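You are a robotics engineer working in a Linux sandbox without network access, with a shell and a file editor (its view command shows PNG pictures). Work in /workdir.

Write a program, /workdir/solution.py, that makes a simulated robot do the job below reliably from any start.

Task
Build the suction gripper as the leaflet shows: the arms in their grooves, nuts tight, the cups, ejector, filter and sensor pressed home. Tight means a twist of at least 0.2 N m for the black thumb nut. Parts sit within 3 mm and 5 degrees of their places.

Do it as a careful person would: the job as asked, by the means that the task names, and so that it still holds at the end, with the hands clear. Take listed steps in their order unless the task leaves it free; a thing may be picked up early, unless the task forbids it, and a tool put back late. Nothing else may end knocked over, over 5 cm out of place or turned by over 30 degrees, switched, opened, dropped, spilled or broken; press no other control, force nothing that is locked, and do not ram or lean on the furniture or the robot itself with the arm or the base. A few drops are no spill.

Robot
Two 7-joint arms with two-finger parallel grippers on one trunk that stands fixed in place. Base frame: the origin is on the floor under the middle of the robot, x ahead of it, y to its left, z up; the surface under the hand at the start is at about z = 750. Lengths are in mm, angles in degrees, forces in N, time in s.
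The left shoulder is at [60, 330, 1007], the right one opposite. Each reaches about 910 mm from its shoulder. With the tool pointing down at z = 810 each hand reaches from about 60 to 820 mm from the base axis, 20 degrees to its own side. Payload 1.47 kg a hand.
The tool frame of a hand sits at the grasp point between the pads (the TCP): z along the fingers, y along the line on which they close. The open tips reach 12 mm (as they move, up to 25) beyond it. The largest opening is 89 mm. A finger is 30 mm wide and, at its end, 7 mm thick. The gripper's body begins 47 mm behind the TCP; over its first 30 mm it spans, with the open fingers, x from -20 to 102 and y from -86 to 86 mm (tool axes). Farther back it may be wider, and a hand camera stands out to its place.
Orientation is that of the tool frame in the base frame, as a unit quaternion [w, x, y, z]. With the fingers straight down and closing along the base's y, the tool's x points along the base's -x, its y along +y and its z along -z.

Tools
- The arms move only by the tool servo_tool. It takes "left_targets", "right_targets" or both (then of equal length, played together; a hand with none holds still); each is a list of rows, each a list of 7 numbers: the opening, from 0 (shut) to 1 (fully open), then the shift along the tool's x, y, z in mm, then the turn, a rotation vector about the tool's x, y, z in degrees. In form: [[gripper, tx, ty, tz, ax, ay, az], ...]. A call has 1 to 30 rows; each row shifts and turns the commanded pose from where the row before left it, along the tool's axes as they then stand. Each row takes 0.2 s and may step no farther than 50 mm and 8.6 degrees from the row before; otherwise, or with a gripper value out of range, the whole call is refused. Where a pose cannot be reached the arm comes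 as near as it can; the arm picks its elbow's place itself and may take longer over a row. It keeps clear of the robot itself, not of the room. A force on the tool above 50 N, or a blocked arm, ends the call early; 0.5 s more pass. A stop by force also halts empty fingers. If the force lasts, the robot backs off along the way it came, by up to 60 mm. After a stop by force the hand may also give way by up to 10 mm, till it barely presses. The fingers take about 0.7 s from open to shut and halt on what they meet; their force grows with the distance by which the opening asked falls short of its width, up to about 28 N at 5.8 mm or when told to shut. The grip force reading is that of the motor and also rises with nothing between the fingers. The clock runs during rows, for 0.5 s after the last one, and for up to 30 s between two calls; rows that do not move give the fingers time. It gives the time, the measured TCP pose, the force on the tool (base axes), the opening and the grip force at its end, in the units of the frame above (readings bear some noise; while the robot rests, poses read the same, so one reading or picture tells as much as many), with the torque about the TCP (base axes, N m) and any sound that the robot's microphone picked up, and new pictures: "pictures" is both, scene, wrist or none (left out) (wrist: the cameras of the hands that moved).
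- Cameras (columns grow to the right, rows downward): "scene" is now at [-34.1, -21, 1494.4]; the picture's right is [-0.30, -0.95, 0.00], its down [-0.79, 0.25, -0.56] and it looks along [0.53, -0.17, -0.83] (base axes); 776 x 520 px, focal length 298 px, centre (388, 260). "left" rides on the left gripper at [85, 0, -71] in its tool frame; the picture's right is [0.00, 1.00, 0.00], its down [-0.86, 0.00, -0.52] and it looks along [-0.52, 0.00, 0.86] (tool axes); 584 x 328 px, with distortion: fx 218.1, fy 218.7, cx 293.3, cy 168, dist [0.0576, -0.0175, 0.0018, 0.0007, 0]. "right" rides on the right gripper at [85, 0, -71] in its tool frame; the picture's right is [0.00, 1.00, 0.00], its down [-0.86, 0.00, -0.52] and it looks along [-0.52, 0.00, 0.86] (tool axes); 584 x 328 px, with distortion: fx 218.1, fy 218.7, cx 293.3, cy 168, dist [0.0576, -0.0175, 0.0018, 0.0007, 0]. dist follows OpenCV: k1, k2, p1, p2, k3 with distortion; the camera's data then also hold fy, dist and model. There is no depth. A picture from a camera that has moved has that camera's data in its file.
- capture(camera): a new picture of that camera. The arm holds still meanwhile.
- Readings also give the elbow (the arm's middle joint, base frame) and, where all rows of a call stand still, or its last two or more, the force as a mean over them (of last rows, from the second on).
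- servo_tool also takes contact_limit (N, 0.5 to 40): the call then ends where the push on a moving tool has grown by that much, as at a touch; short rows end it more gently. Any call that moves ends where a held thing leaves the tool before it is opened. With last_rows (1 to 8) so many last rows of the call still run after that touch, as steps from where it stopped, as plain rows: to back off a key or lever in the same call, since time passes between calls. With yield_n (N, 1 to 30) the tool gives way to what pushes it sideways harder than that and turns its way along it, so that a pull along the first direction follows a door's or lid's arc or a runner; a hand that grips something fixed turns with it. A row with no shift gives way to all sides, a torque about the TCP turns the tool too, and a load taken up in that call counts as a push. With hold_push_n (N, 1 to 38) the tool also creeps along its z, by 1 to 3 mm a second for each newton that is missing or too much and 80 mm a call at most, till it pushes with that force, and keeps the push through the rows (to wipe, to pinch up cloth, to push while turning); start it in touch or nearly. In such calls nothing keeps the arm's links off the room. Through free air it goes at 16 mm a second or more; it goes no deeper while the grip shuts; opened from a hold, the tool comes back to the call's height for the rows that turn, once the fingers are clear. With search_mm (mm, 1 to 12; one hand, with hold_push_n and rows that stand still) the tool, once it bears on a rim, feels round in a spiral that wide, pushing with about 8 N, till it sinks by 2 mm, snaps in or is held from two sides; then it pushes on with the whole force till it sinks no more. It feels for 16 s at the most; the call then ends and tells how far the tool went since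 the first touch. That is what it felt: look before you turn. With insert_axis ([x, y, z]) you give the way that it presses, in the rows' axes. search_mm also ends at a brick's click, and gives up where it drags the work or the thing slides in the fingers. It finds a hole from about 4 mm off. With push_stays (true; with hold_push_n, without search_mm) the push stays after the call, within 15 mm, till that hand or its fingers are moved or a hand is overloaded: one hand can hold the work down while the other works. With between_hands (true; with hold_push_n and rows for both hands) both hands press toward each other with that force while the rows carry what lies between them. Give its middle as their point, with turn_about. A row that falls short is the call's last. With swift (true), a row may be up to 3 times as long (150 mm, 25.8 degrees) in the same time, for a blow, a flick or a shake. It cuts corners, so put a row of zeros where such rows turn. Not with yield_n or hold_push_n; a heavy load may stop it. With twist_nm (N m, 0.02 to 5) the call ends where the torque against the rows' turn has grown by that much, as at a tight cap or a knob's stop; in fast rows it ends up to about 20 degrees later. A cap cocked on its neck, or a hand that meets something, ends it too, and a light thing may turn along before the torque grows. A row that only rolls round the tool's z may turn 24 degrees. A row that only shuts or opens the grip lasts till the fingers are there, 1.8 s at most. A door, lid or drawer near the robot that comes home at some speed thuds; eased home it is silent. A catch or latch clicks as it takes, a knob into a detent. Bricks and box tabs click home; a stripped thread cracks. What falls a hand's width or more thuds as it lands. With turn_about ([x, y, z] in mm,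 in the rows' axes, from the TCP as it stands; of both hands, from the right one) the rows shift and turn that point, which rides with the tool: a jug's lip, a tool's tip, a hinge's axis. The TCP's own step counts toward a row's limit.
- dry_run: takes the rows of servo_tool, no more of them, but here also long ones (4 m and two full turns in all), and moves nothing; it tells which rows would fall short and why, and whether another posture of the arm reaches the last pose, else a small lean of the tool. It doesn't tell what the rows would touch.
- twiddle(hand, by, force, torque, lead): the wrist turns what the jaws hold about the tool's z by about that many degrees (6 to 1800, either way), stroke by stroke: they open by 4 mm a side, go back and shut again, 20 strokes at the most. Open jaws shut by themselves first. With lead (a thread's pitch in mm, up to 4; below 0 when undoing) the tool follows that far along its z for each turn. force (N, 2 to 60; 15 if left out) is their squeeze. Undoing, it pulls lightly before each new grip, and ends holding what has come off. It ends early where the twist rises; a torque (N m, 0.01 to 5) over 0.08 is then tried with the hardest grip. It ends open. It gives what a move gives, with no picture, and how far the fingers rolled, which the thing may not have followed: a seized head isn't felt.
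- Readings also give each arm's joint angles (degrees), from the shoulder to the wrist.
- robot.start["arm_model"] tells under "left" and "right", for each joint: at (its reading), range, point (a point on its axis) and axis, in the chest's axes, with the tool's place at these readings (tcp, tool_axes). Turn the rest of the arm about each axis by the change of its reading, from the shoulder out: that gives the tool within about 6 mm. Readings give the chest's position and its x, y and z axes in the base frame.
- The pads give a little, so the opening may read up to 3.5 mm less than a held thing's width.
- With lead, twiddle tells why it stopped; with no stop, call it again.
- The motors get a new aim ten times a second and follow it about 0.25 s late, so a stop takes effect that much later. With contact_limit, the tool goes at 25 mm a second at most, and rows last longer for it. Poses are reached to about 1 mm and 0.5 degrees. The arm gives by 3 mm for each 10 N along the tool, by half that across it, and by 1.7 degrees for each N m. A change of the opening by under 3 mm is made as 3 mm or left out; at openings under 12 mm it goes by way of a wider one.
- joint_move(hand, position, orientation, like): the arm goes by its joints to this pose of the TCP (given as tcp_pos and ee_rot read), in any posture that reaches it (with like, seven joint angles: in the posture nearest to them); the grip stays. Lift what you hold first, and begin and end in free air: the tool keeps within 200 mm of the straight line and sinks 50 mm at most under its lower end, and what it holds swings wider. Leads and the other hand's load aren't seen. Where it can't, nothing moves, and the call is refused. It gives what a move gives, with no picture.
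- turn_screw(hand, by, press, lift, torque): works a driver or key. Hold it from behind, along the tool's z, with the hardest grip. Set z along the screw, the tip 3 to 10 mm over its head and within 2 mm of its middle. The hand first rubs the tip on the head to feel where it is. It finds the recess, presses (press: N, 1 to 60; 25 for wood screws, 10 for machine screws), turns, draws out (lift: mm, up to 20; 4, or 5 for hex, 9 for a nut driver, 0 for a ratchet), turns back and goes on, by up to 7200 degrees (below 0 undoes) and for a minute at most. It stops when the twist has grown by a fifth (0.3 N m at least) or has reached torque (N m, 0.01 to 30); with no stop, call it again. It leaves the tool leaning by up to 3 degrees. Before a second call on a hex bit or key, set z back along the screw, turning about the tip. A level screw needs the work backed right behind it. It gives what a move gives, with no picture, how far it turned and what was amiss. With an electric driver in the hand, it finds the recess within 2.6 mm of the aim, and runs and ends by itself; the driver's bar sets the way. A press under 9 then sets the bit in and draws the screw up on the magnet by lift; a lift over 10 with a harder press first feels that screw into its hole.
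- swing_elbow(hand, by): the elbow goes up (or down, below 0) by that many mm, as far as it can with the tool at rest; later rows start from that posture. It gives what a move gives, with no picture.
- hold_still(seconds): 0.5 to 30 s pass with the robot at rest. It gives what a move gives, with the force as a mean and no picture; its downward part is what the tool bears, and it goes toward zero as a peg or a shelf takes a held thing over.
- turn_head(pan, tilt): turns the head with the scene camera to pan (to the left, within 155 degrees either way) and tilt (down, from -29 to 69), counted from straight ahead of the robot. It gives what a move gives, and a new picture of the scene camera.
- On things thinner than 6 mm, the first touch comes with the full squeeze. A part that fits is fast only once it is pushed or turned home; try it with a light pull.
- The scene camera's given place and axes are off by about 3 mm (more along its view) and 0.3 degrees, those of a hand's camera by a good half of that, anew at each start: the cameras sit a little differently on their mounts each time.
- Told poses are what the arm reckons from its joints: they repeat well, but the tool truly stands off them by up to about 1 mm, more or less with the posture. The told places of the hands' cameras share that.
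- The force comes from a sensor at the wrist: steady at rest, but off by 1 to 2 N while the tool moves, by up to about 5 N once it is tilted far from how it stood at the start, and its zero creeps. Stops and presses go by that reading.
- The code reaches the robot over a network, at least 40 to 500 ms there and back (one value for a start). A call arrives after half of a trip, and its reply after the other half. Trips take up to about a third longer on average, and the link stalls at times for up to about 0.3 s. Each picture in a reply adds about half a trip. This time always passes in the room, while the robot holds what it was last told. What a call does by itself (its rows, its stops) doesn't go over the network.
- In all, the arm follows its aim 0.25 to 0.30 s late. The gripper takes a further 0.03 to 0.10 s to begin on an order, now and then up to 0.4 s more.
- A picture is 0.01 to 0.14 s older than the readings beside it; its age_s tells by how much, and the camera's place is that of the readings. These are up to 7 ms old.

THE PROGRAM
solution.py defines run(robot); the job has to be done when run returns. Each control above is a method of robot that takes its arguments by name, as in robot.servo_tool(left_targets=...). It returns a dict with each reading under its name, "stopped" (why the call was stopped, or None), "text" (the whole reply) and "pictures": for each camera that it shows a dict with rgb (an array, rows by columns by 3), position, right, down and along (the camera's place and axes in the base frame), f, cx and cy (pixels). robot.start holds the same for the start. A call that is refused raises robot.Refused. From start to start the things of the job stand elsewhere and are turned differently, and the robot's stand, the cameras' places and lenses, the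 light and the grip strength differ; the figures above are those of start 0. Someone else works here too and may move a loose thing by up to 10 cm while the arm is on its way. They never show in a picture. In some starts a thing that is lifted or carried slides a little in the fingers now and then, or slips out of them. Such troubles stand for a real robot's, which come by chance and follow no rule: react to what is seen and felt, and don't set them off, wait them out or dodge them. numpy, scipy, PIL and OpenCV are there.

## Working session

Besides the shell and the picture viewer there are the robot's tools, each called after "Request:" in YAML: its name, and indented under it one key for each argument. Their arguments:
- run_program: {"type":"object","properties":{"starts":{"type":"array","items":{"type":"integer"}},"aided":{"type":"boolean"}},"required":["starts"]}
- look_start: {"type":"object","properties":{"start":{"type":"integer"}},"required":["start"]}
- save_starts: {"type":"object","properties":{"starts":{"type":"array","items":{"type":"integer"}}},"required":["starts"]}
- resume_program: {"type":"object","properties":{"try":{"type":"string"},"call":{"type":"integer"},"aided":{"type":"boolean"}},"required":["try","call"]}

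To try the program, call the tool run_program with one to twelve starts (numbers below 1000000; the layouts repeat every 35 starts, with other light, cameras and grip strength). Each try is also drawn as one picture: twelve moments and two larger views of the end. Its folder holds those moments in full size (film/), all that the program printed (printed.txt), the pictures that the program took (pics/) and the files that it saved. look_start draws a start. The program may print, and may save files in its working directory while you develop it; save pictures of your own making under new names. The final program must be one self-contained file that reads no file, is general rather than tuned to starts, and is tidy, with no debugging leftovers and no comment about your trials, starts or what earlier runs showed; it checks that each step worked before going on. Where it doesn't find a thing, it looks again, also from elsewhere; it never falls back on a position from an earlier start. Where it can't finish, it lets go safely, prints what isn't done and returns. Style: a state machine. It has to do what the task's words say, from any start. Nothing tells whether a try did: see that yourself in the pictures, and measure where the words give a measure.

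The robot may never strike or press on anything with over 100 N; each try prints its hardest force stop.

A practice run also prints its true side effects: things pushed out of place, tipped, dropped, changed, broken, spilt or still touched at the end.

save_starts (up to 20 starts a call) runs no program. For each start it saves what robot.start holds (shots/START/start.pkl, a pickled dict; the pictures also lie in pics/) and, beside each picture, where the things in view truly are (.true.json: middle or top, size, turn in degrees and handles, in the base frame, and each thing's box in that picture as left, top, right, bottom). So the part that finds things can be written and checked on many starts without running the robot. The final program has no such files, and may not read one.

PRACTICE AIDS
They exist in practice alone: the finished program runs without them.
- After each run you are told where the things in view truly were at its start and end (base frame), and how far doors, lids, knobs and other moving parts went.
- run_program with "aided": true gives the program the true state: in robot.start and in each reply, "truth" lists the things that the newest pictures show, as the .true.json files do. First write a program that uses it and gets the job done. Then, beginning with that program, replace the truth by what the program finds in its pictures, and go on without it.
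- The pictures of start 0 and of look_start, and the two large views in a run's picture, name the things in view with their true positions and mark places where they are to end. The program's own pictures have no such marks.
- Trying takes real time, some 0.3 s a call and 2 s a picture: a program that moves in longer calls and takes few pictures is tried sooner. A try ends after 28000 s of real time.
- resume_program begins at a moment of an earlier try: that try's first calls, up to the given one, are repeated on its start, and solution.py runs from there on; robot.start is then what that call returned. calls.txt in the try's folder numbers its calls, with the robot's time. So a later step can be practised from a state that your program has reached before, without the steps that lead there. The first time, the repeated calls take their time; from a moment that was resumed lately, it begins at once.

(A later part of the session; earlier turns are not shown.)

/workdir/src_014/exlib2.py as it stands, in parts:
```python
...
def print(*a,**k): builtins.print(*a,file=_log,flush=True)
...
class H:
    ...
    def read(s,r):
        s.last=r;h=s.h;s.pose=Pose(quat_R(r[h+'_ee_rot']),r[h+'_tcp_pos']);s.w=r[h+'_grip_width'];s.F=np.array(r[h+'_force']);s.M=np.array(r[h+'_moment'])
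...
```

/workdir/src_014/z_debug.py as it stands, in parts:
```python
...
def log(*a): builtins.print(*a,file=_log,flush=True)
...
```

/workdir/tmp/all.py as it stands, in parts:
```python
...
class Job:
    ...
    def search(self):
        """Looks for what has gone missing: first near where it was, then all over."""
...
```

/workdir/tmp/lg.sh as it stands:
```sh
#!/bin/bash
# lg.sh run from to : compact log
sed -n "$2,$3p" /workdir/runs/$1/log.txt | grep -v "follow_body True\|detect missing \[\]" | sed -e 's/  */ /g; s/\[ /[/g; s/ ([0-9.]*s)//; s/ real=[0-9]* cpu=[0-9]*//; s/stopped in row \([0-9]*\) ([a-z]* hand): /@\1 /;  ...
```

```bash
cd /workdir; cat > tmp/t9.py <<'E'
import re,glob,numpy as np,collections
np.set_printoptions(precision=1,suppress=True,linewidth=200)
def arr(s): return np.array(s.split(),float)
G=[]
for f in sorted(glob.glob('runs/015_*/log.txt')):
    for l in open(f):
        if l.startswith('MOUNT'): G.append([])
        if not l.startswith('EXP') or 'snapped' in l: continue
        d=dict(run=f[14:16],name=l[4:l.index(' lean')],lean=float(re.search(r'lean (\d+)',l)[1]),push=float(re.search(r'push (\d+)',l)[1]),S=len(re.findall(r' S\d',l)))
        for k in 'touch pre eased end'.split():
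            m=re.search(k+r' \[([^\]]*)\] F\[([^\]]*)\]',l)
            if m: d[k],d['F'+k]=arr(m[1]),arr(m[2])
        m=re.search(r'\| n(\d+) \[([^\]]*)\] F\[([^\]]*)\]',l);d['n']=int(m[1]) if m else 0
        if m: d['found']=arr(m[2])
        d['wig']=arr(re.search(r'wig \[([^\]]*)\]',l)[1]);G[-1].append(d)
if __name__=='__main__':
  print(collections.Counter(d['name'] for g in G for d in g))
  R=[]
  for g in G:
    g=[d for d in g if d['name']=='ejector ejector' and 'pre' in d]
    ok=[d for d in g if d['n']<18]
    if len(ok)<3: continue
    c=np.median([d['eased'] for d in ok],0)
    for d in g: R.append([*(d['touch']-c),*(d['pre']-c),d['Fpre'][2],*(d['eased']-c),d['Feased'][2],d['n'],d['S'],d['lean'],d['push'],*c])
  R=np.array(R);r=np.hypot(R[:,0],R[:,1]);print(len(R))
  for lo,hi in (0,.5),(.5,1),(1,1.5),(1.5,2),(2,2.5),(2.5,3),(3,9):
    s=R[(r>=lo)&(r<hi)];print(lo,hi,len(s),'touch z',np.percentile(s[:,2],(10,50,90)),'pre z',np.percentile(s[:,5],(10,50,90)),'drop',np.percentile(s[:,2]-s[:,5],(10,50,90)),'F',np.median(s[:,6]),'pre r',np.percentile(np.hypot(s[:,3],s[:,4]),(50,90)),'n',np.percentile(s[:,11],(50,90)),'fail',(s[:,11]==18).sum())
  print('hole centres',np.percentile(R[:,15:18],(2,16,50,84,98),axis=0).T)
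  for g in G:
    for d in g:
      if 'nut' in d['name'] and d['run'] not in('26','22') or 'socket' in d['name']: print(d['run'],d['name'][-8:],d['touch'],'n',d['n'],'S',d['S'],'end',d['end'],'wig',d['wig'])
E
python tmp/t9.py | head -48
```

```text
Counter({'ejector ejector': 325, 'thumb nut left nut': 30})
194
0 0.5 75 touch z [1.  1.5 1.9] pre z [0.1 0.6 1.2] drop [0.2 1.  1.5] F 3.4 pre r [0.3 0.5] n [ 3. 18.] fail 12
0.5 1 36 touch z [0.8 1.4 1.9] pre z [0.1 0.7 1.2] drop [0.1 0.8 1.3] F 3.1500000000000004 pre r [0.7 1. ] n [ 4. 18.] fail 11
1 1.5 24 touch z [1.3 2.  2.2] pre z [0.1 0.8 1.8] drop [0.1 1.  1.8] F 3.5 pre r [1.  1.6] n [ 2.  12.2] fail 2
1.5 2 19 touch z [1.7 2.  2.4] pre z [0.5 1.8 2.4] drop [-0.   0.   1.4] F 3.7 pre r [1.5 1.9] n [ 2. 18.] fail 5
2 2.5 18 touch z [1.8 2.1 2.4] pre z [0.6 2.  2.3] drop [-0.   0.   1.6] F 3.9 pre r [2.1 2.4] n [ 3. 18.] fail 6
2.5 3 14 touch z [1.6 1.9 2.3] pre z [0.9 2.  2.2] drop [-0.1  0.   0.8] F 5.449999999999999 pre r [2.7 3. ] n [18. 18.] fail 8
3 9 8 touch z [1.5 1.8 2.4] pre z [1.5 1.8 2.6] drop [-0.1  0.1  0.1] F 4.85 pre r [3.8 4.9] n [17.5 18. ] fail 4
hole centres [[-1.5 -0.5  0.2  0.8  2.5]
 [-1.  -0.5  0.1  0.6  1.1]
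 [ 7.7  8.1  8.8  9.2  9.8]]
20 left nut [-1.  -0.2  5.7] n 0 S 0 end [-0.9 -0.3  5.7] wig [-0.2 -3.7 -0.2  2. ]
20 left nut [-0.5 -0.3  6.1] n 0 S 0 end [-0.5 -0.3  6.1] wig [-0.2 -3.1 -0.3  2.4]
20 left nut [-0.9  0.4  9.7] n 0 S 0 end [-0.4 -0.3  5.8] wig [-0.2 -3.5 -0.3  1.2]
20 left nut [-0.9  0.2 10. ] n 0 S 0 end [-1.2 -0.4  5.7] wig [ 0.3 -2.4 -1.   1.7]
20 left nut [-2.8  0.3 12.9] n 2 S 0 end [-0.5 -0.4  5.7] wig [-0.3 -3.1 -0.4  2.5]
34 left nut [0.6 0.2 5.5] n 0 S 0 end [0.5 0.2 5.5] wig [ 0.2 -3.1  0.2  2.1]
34 left nut [ 0.1 -0.1  6. ] n 0 S 0 end [ 0.1 -0.1  6. ] wig [ 0.  -2.7  0.   2.2]
34 left nut [ 1.6  0.9 11.9] n 1 S 0 end [0.7 0.  5.7] wig [ 0.  -2.5  0.   1.7]
34 left nut [-0.6  0.1 11.8] n 2 S 0 end [ 0.6 -0.3  5.6] wig [-0.3 -2.7 -0.3  1.8]
34 left nut [ 1.9  0.9 12. ] n 3 S 1 end [-0.1  0.1  5.6] wig [ 0.1 -2.   0.1  0.1]
34 left nut [-0.4 -0.3  5.4] n 0 S 0 end [-0.4 -0.2  5.4] wig [-0.4 -1.8 -0.3  4.6]
34 left nut [ 1.4  0.8 12.1] n 18 S 1 end [-1.1  0.1  4.8] wig [ 0.1 -1.5  0.1  3.7]
43 left nut [ 0.3 -0.6  7. ] n 0 S 0 end [ 0.4 -0.6  7. ] wig [-0.2 -2.9 -1.   2.6]
43 left nut [ 0.6 -0.2  6.9] n 0 S 0 end [ 0.6 -0.2  6.9] wig [-0.2 -3.2 -0.2  3.6]
43 left nut [-0.6 -0.1 11.9] n 1 S 0 end [-0.3 -0.1  7. ] wig [-0.2 -3.4 -0.2  2.4]
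43 left nut [-1.   0.2 13.2] n 2 S 0 end [ 0.2 -0.4  6.5] wig [-0.3 -2.6 -0.4  2.4]
43 left nut [-2.5  0.6 13.9] n 2 S 0 end [ 0.2 -0.1  6.8] wig [-0.1 -2.7 -0.7  2.5]
58 left nut [-0.  -0.7  5.6] n 0 S 0 end [-0.  -0.7  5.6] wig [-0.6 -3.5 -0.7  2.6]
58 left nut [ 0.  -0.7  5.5] n 0 S 0 end [ 0.  -0.9  5.5] wig [-0.9 -2.  -0.9  2.7]
58 left nut [-0.2 -0.8  5.8] n 0 S 0 end [-0.3 -0.9  5.7] wig [-0.8 -3.6 -0.9  3.4]
```

```bash
cd /workdir; cat > tmp/t10.py <<'E'
import re,glob,sys,numpy as np
def arr(s): return np.array(s.split(),float)
for f in sorted(glob.glob('runs/%s_*/log.txt'%sys.argv[1])):
    L=open(f).read().split('\n');kind=None
    for i,l in enumerate(L):
        m=re.search(r'trace (.*?) q',l)
        if m: kind=m[1]
        if 'line_up' in l and re.search(sys.argv[2],kind or '') and 'look' not in L[i+1] and '#' in L[i+1] and 'look' not in L[i+2]:
            st=[x for x in L[:i] if x[:1].isupper() and not x.startswith('PRINT')][-1]
            if not st.startswith('MOUNT'): continue
            seq=[];F0=arr(re.search(r'F \[([^\]]*)\]',L[i-1])[1])
            for x in L[i+1:i+12]:
                m=re.search(r'p \[([^\]]*)\] F \[([^\]]*)\] w ([\d.]+)',x)
                if not m: break
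                seq.append((arr(m[1])[2],arr(m[2])[2]-F0[2],'snap' in x))
                if 'snap' in x: break
            if seq: print(f[14:16],kind[:6],' '.join('%.1f/%.0f%s'%(seq[0][0]-z,F,'*'*s) for z,F,s in seq))
E
python tmp/t10.py 014 cup | awk 'NR%2==0' | cut -c1-110 | paste - - | column -t -s$'\t' | head -20; python tmp/t10.py 014 'ejector|sensor|filter' | grep '\*' | cut -c1-120
```

```text
13 ejecto 0.0/1 5.3/1 5.4/6 6.3/11 7.3/15 12.0/17*
13 filter 0.0/0 5.1/9 5.5/13 6.4/17 10.5/18*
13 sensor 0.0/1 4.7/12 4.9/17 5.3/22 6.0/28 6.9/32 13.6/25*
20 ejecto 0.0/1 5.3/1 5.5/6 5.8/11 7.0/15 12.0/16*
20 sensor 0.0/0 4.4/-0 4.6/7 5.1/13 5.8/18 6.3/24 7.0/30 11.0/30*
27 sensor 0.0/1 6.0/1 6.0/6 6.1/13 6.5/18 7.4/24 12.4/23*
46 ejecto 0.0/1 4.4/0 4.4/6 4.4/12 4.9/17 9.8/18*bash: column: command not found
```

```bash
cd /workdir; python tmp/t10.py 014 cup | awk 'NR%3==0' | cut -c1-100 | head -16; tmp/lg.sh 014_start27 975 1000 130 | grep "#\|MOUNT\|VERI" | grep -v look;  tmp/lg.sh 014_start58 1124 1145 230 | grep "#\|MOUNT\|VERI" | grep -v look
```

```text
13 blue c 0.0/1 0.7/6 2.5/8 6.9/9*
13 orange 0.0/1 1.7/4 3.7/9 8.2/8*
20 blue c 0.0/1 0.3/6 2.2/9 4.7/12 7.1/15 7.2/21 7.4/26 7.8/32 30.3/8 32.0/0 31.6/-0
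20 blue c 0.0/0 2.0/4 3.7/8 8.3/11*
20 orange 0.0/1 1.7/4 3.0/9 8.5/9*
27 blue c 0.0/1 0.9/5 2.5/9 7.1/9*
27 orange 0.0/2 1.6/7 3.5/11 7.6/13*
32 blue c 0.0/2 1.3/5 2.8/10 7.4/10*
32 orange 0.0/0 1.5/4 3.4/8 4.4/11 8.1/15*
34 blue c 0.0/1 0.9/6 2.6/9 7.0/9*
34 orange 0.0/-0 2.0/4 4.0/8 8.4/8*
36 blue c 0.0/0 2.6/4 3.2/8 5.3/12 8.8/14*
36 orange 0.0/0 1.3/5 3.5/8 8.2/8*
43 blue c 0.0/0 1.3/6 3.5/10 7.2/10*
43 orange 0.0/0 2.1/4 3.2/8 4.8/12 8.5/14*
46 blue c 0.0/0 1.7/6 3.3/9 7.7/9*
 #540 l n2 d[-0.7 -0.2 -6.6] T1.4 p [644.1 -68.9 882.3] F [0.3 0.7 -0.4] w 17.6 
 #542 l n1 d[-0.3 -0.8 0.6] T1.1 p [644.1 -70. 883.5] F [0.2 0.8 -0.3] w 17.6 
 #544 l n1 d[-3. -0.5 -0.1] T1.2 p [641.4 -70.2 883.6] F [0.5 0.8 -0.4] w 17.6 
 #546 l n1 d[-1. -0.1 -0.2] T1.2 p [640. -70.4 882.5] F [0.2 0.8 -0.5] w 17.6 
 #547 l n7 d[0. -0. -9.8] T1.8 p [640.1 -70.6 877.2] F [0.3 0.6 0. ] w 17.6 @6 TOUCH
 #548 l n7 d[-0.6 0.7 -5.3] T2.0 p [639.7 -70.5 875.3] F [0.3 1.3 4.6] w 17.6 
 #549 l n7 d[-0.1 1.2 -5.4] T2.0 p [639.6 -70.2 874.5] F [-1.5 1. 9. ] w 17.6 
 #550 l n8 d[-1.1 0.3 -5.6] T2.3 p [639.4 -70.2 874. ] F [-2.6 2.1 14.1] w 17.6 
 #551 l n8 d[-1.2 0.8 -5.9] T2.2 p [639.3 -70.6 873.5] F [-3.7 3.1 20.2] w 17.9 
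 #552 l n9 d[-1.4 1.4 -6.1] T2.5 p [639.2 -71.2 873. ] F [-1.6 0.8 24.2] w 17.9 
 #553 l n8 d[-1. 0.6 -5.6] T2.2 p [638.7 -71.4 869.3] F [-1.4 1.9 27.2] w 17.9 
 #621 r n2 d[-0.6 0.2 -7.8] T1.6 p [644.8 -14.1 882.1] F [-0.2 0.1 -0.1] w 18.0 
 #623 r n1 d[1.3 -0.5 0.7] T1.6 p [646.2 -14.8 883.5] F [-0.1 0. -0.2] w 18.0 
 #625 r n1 d[0.1 0.4 -0.5] T1.4 p [646.1 -14.9 883.4] F [-0.1 0.2 -0.1] w 18.0 
 #626 r n9 d[-0. -0. -12.] T2.0 p [646.6 -14.5 878.6] F [-0.3 0. 0.3] w 18.0 @7 TOUCH
 #627 r n3 d[0. 0. 0.] T17.3 p [651.4 -14.3 872.8] F [-1.5 11.4 6.8] w 18.0 the right tool went since the first touch: [4.4, -0.1, -5.6]
 #628 r n7 d[-0.7 -0.7 -5.3] T2.2 p [651.2 -14.4 872.8] F [-2.5 10. 12.4] w 18.0 
 #629 r n8 d[-0.7 -1.5 -5.6] T2.3 p [651.1 -14.8 872.5] F [-2.9 10.2 18.1] w 18.0 
 #630 r n8 d[-0.9 -1. -5.6] T2.3 p [651.4 -15.4 872. ] F [-3.9 9.6 23. ] w 18.0 
 #631 r n8 d[-1.4 -1. -5.8] T2.4 p [651.8 -16. 871.4] F [-3.2 9.1 28.1] w 18.0 
 #632 r n8 d[-1.1 -1.2 -5.8] T2.8 p [652.1 -15.1 866.4] F [-0.1 0.6 0.9] w 18.0 stops so far: 1 | @8 the arm was blocked
 #633 r n6 d[2.4 -9.8 -6.2] T2.0 p [651.9 -15.9 866.5] F [-5.6 6.5 7.3] w 18.0 stops so far: 1
 #634 r n2 d[-0.6 -2.9 -0.8] T1.1 p [651.8 -16.2 866.4] F [-2.7 9.3 7.1] w 18.0 stops so far: 1
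 #635 r n1 d[-0. -1.4 -0.2] T1.0 p [651.7 -16.3 866.5] F [-2. 10.6 6.6] w 18.0 stops so far: 1
```

```bash
cd /workdir; python - <<'E'
exec(open('tmp/t9.py').read().split("if __name__")[0])
E=[d for g in G for d in g if 'ejector' in d['name']]
print(np.percentile([d['end'][2] for d in E],(0,1,5,50)),np.percentile([d['eased'][2] for d in E if 'eased' in d],(0,1,5,50)))
for d in E:
    if d['end'][2]<8.3 or 'eased' in d and d['eased'][2]<7.3: print(d['run'],d['lean'],d['touch'],d.get('pre'),d.get('Fpre'),d['n'],d.get('eased'),d.get('Feased'),d['end'],d['wig'])
E
grep -h "search\|felt\|sank" runs/014_start58/log.txt | tail -3 | cut -c1-330
```

```text
[1.  1.4 1.8 9.9] [4.8 7.1 7.6 8.9]
20 59.0 [ 0.3 -0.   8.8] [0.3 0.3 8.1] [ 0.7 -1.4  4.3] 2 [0.4 0.1 7.1] [0.7 0.1 3.6] [0.3 0.1 8.8] [ 0.3 -1.5 -2.4 -0.5]
22 31.0 [0.6 0.5 2.9] None None 0 None None [0.8 0.6 2. ] [ 2.1 -0.2 -1.3  0.1]
22 31.0 [-2.6  1.3  3. ] None None 0 None None [-3.2  0.4  3.2] [ 2.8  0.  -0.4 -0. ]
22 31.0 [3.  1.4 2.4] None None 0 None None [3.  1.3 1.8] [ 2.8 -0.2 -0.3 -0.2]
22 31.0 [-1.5  1.1  2.4] None None 0 None None [-1.6  0.9  2.5] [ 3.   0.2 -0.8  0.3]
22 31.0 [2.9 0.6 3.4] None None 0 None None [3.1 0.7 2.5] [ 2.4 -0.3 -1.2 -0.3]
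22 30.0 [-0.4  0.1  2.5] None None 0 None None [-0.4  0.1  2.5] [ 2.3  0.2 -1.7  0.2]
22 31.0 [ 2.7 -0.4  2.7] None None 0 None None [ 2.8 -0.4  2.1] [ 1.8 -0.2 -1.9 -0.4]
22 31.0 [-1.2 -0.3  3.8] None None 0 None None [-1.  -0.   2.8] [ 1.4 -0.5 -2.3 -0.2]
22 31.0 [ 2.5 -0.8  3.2] None None 0 None None [ 2.7 -0.6  2.1] [ 1.9  0.1 -2.5 -0. ]
22 31.0 [-1.4 -0.7  3.2] None None 0 None None [-1.5 -0.7  2.2] [ 1.4  0.5 -2.1  0.4]
26 31.0 [ 0.1 -1.   2.5] None None 0 None None [ 0.5 -1.2  1.9] [ 1.5 -0.1 -2.  -0.3]
26 30.0 [0.6 1.  3.3] None None 0 None None [0.8 1.3 1.7] [ 3.  -0.1 -0.8 -0. ]
26 31.0 [ 0.3 -0.2  2.4] None None 0 None None [ 0.5 -0.4  1.7] [ 1.2 -0.3 -2.3 -0.1]
26 30.0 [1.3 0.9 2.5] None None 0 None None [0.3 1.2 1.7] [ 2.7  0.3 -0.8  0.4]
26 31.0 [ 2.5 -0.   2.7] None None 0 None None [ 2.4 -0.2  2.3] [ 1.2 -0.4 -2.2 -0. ]
26 33.0 [ 0.7 -0.2  8.4] [ 0.8 -0.1  7.7] [1.1 0.4 3. ] 6 [ 0.3 -0.1  7. ] [-0.6 -0.7  3.4] [ 0.4 -0.2  7.7] [1.1 0.4 0.2 5.6]
26 32.0 [0.1 0.6 8.6] [0.2 0.3 8. ] [-0.7 -1.7  4.5] 18 [ 3.1 -0.4  4.8] [-1.3  0.6  2.9] [ 3.2 -0.   5.4] [ 1.6 -1.9 -0.4  4.3]
26 30.0 [-2.  -0.4  9.8] [-1.4 -0.   9.6] [0.4 1.4 4.1] 2 [0.1 0.  7.6] [-0.  -0.7  3.1] [ 0.1 -0.1  8. ] [ 1.1 -1.5 -0.   4. ]
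26 31.0 [ 0.1 -0.5  2.6] None None 0 None None [ 0.2 -0.6  1.8] [ 1.6 -0.1 -2.1 -0. ]
26 31.0 [ 2.2 -0.2  3.1] None None 0 None None [ 2.2 -0.1  2.4] [ 2.1 -0.2 -1.7  0.2]
26 31.0 [-0.7 -0.9  2.9] None None 0 None None [-1.3 -0.2  2.2] [ 1.3  0.2 -2.1  0.1]
26 30.0 [ 2.8 -1.2  2.5] None None 0 None None [ 2.8 -1.1  1.7] [ 0.1 -0.4 -2.8 -0.1]
26 30.0 [-1.3 -0.9  2.8] None None 0 None None [-1.3 -0.9  3.1] [ 0.6  0.1 -2.6  0.1]
34 45.0 [1.5 0.4 2. ] None None 0 None None [1.6 0.3 1. ] [ 2.1  0.5 -1.7  0.3]
34 45.0 [-1.1  1.4  3.8] None None 0 None None [-2.2  0.6  2.3] [ 2.9 -0.2 -0.6 -0.1]
34 45.0 [ 1.6 -0.8  2.6] None None 0 None None [ 0.9 -0.   1.6] [ 1.6  0.1 -2.1 -0. ]
34 46.0 [ 0.9 -0.3  2.3] None None 0 None None [ 1.7 -1.1  1.4] [ 0.8 -0.2 -2.4 -0.1]
34 45.0 [1.8 0.7 3.2] None None 0 None None [2.  0.6 2.6] [ 2.9  0.3 -1.5  0.4]
34 45.0 [1.1 0.4 4. ] None None 0 None None [ 1.3 -0.1  2.1] [ 2.2  0.3 -2.  -0. ]
34 45.0 [-1.2 -0.6  2.4] None None 0 None None [-1.6 -0.4  1.5] [ 1.8 -0.5 -2.4 -0.1]
34 45.0 [1.2 0.4 3.2] None None 0 None None [1.1 0.5 2.3] [ 2.4 -0.4 -1.6 -0.2]
34 45.0 [2.5 0.6 2.4] None None 0 None None [1.8 0.1 2.7] [ 2.1  0.  -1.3  0. ]
34 45.0 [-0.   0.5  2. ] None None 0 None None [-1.4  0.6  1.3] [ 2.   0.2 -0.9  0.1]
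43 30.0 [-2.  -1.2  8.6] [-2.  -1.2  8.7] [0.1 1.  3.6] 9 [1.6 0.1 6.7] [0.3 0.2 3.8] [ 1.  -0.7  8. ] [ 1.9 -0.1 -2.5 -0.1]
43 15.0 [ 0.4 -0.7  5.8] None None 0 None None [ 0.4 -0.7  5.8] [ 1.4 -0.4 -2.3  0.2]
43 15.0 [1.1 0.2 5.7] None None 0 None None [1.1 0.2 5.6] [ 2.9 -0.2 -1.6 -0.1]
43 15.0 [-0.8 -0.1  6.4] None None 0 None None [-0.8 -0.1  6.4] [ 2.5  0.2 -1.2  0. ]
43 15.0 [1.8 1.2 5.3] None None 0 None None [1.9 1.1 5.3] [ 3.7 -0.5 -0.4  0.1]
43 15.0 [-1.5  0.4  6.5] None None 0 None None [-1.5  0.3  6.6] [ 2.5 -0.2 -1.  -0.1]
43 32.0 [1.9 0.6 8.8] [1.8 0.6 7.8] [ 0.6 -1.6  3.4] 6 [1.9 0.5 7.5] [-0.4 -1.1  3.5] [1.8 0.5 8.2] [ 0.5 -1.5  0.2  4.1]
43 45.0 [-0.8  0.7  3.3] None None 0 None None [-0.2 -0.2  2.6] [ 2.4  0.1 -1.1 -0.1]
43 45.0 [0.4 1.5 2.1] None None 0 None None [0.5 1.3 1.5] [ 3.8  0.1 -0.1 -0.2]
43 45.0 [-1.9 -0.7  2.9] None None 0 None None [-1.9 -0.5  1.9] [ 1.9 -0.  -1.7  0.1]
43 46.0 [-0.5  0.8  2.1] None None 0 None None [-0.5  0.9  1.3] [ 3.5  0.  -0.7  0.1]
43 45.0 [-2.4  0.7  2.7] None None 0 None None [-2.6  0.8  1.8] [ 2.7 -0.2 -1.2 -0.2]
43 30.0 [-1.5 -0.8  3.3] None None 0 None None [-1.3 -0.4  3.1] [ 1.3 -0.1 -2.6 -0.1]
43 30.0 [1.3 0.8 2.8] None None 0 None None [1.4 1.  3.3] [ 2.2  0.1 -0.8  0.1]
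43 30.0 [-1.6 -0.2  2.4] None None 0 None None [-1.4 -0.3  2.3] [ 1.6  0.2 -2.6  0.1]
43 31.0 [0.2 1.  2.4] None None 0 None None [0.3 0.6 2.4] [ 3.2 -0.2 -1.2 -0.2]
43 30.0 [1.7 0.5 2.4] None None 0 None None [ 2.2 -0.4  3.2] [ 1.8 -0.  -2.3 -0. ]
58 31.0 [ 0.  -0.3  2.5] None None 0 None None [-0.  -0.4  1.5] [ 2.1 -0.4 -2.3 -0.4]
58 31.0 [-1.6 -0.   3.6] None None 0 None None [-1.5 -0.4  2.8] [ 2.2  0.3 -1.9  0.3]
58 31.0 [ 0.9 -0.   2.6] None None 0 None None [ 0.6 -0.   2.9] [ 1.5  0.2 -1.9 -0.1]
58 31.0 [1.7 0.3 3.1] None None 0 None None [0.8 0.7 1.8] [ 2.2  0.2 -0.8  0.4]
58 31.0 [-1.   0.3  2.3] None None 0 None None [-1.2  0.3  1.5] [ 2.5 -0.1 -1.1  0.2]
58 15.0 [ 0.1 -0.1  4.6] None None 0 None None [ 0.7 -0.6  4.4] [ 1.2 -0.1 -1.8  0.1]
58 15.0 [-0.6  1.2  5.4] None None 0 None None [0.3 0.6 5.9] [ 2.6 -0.1 -0.8  0. ]
58 16.0 [-2.7  0.   5.6] None None 0 None None [-2.7 -0.2  6.1] [ 1.1 -0.  -2.5 -0. ]
58 16.0 [-2.7  0.3  5. ] None None 0 None None [-2.7  0.2  5. ] [ 1.8 -0.  -1.8  0.4]
58 15.0 [-0.6  1.1  5.5] None None 0 None None [-0.3  1.2  6.1] [ 2.2  0.4 -1.5  0.1]
  #43 servo l n3 d[0. 0. 0.] T4.5 p [664.4  41.3 856.9] F [ 0.1 -0.2  0.2] w 20.0 the left tool went since the first touch: [-1.2, 0.0, -14.3] | stopped in row 3 (left hand): it sank and bears again, or is held from two sides
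  #165 servo l n3 d[0. 0. 0.] T7.3 p [639.4  41.6 877.1] F [ 0.4 -0.2  0.4] w 26.1 the left tool went since the first touch: [-0.2, 0.1, -0.2] | stopped in row 3 (left hand): it sank and bears again, or is held from two sides
```

```bash
cd /workdir; N=$(grep -n "^EXP ejector.* n18" runs/015_start22/log.txt | sed -n 2p | cut -d: -f1); sed -n "$((N-46)),${N}p" runs/015_start22/log.txt | grep "RUB\|EXP" | sed -e 's/  */ /g; s/\[ /[/g' | cut -c1-260; grep -n "touch \[0.6 0.5 2.9\]" runs/015_start22/log.txt | cut -c1-30; N=$(grep -n "touch \[0.6 0.5 2.9\]" runs/015_start22/log.txt | cut -d: -f1); tmp/lg.sh 015_start22 $((N-45)) $((N-10)) 150 | grep "refresh\|trace\|pick\|look" | tail -9
```

```text
 RUB 4 0 [-0.1 0.3 8.8] [-1. 0.5 3.5] True
 RUB -4 0 [-0.2 0.2 8.9] [0.5 -0.5 1.6] True
 RUB -4 0.6 [-0.7 0.4 9.6] [-0. 0.3 1.7] True
 RUB 4 0.6 [-0.6 0.4 9.4] [-0.9 -0.1 1.1] True
 RUB 4 -0.6 [-0.5 0.4 10. ] [-1.1 0.1 1.6] True
 RUB -4 -0.6 [-1.6 0.3 9.5] [-1.6 0.5 1.9] True
 RUB -4 1.2 [-1.6 0.4 9.6] [0.6 -0.7 2.2] True
 RUB 4 1.2 [-1.6 0.4 9.3] [-0.6 -0.9 1.4] True
 RUB 4 -1.2 [-1.6 0.4 9.6] [-1. -0.4 1.4] True
 RUB -4 -1.2 [-1.7 0.3 9.7] [0.8 -0.3 1.8] True
 RUB -4 1.8 [-3.6 1. 10.2] [0.8 -0.4 2.9] True
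 RUB 4 1.8 [-2.7 0.5 9.2] [-1. -1. 1.6] True
 RUB 4 -1.8 [-2.7 0.4 9.5] [-1.4 -0.6 1.4] True
 RUB -4 -1.8 [-2.5 0.2 9.9] [3.1 1.8 1.9] False
 RUB -4 2.4 [-4.2 0.6 9.9] [1.1 -0.1 1.2] True
 RUB 4 2.4 [-3.1 0.6 9.3] [-0.6 -0.6 1.1] True
 RUB 4 -2.4 [-3.2 0.5 9.6] [-1.3 -0.1 1.1] True
 RUB -4 -2.4 [-3.1 0.4 9.4] [0.3 2.9 2.5] False
EXP ejector ejector lean 1 push 6 off [-0.3 1.1] touch [-0.2 0.2 9.5] F[-0. -0.4 1.1] pre [-0.4 0.3 9.1] F[1.2 -1.3 4.1] S1 S2 S3 S4 S5 S6 S7 S8 S9 S10 S11 S12 S13 S15 S16 S17 | n18 [-3.1 0.4 9.4] F[0.3 2.9 2.5] eased [-3.1 0.4 8.6] F[-0.1 1.2 3.4] | end [-2.9
1123:EXP ejector ejector lean 
 pick ejector [407.7 -6.4 759.5] -> ejector stages 1: right c17.3 lean 60 alpha 30 roll 0 open 40 at [397.1 0.7 780.1]
 #702 look 79
 trace ejector q4.1 est [407.6 -6.4 814.7] tilt 90.6 yaw 146.0 | true err [8.6 -5.4 0.7] tilt 90 yaw -119.0
 #705 look 80
 trace ejector q5.2 est [665.4 -114.5 885.8] tilt 0.5 yaw 116.5 | true err [1.4 -0.5 -9.2] tilt 176 yaw 127.0
 #707 look 81
 trace ejector q5.1 est [665.4 -113.9 870.5] tilt 0.7 yaw 153.1 | true err [1.4 -0.9 -8.5] tilt 176 yaw 127.0
 #709 look 82
 trace ejector q5.0 est [666.4 -113.4 863.4] tilt 1.0 yaw -51.9 | true err [1.4 -0.4 -8.6] tilt 176 yaw 127.0
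```

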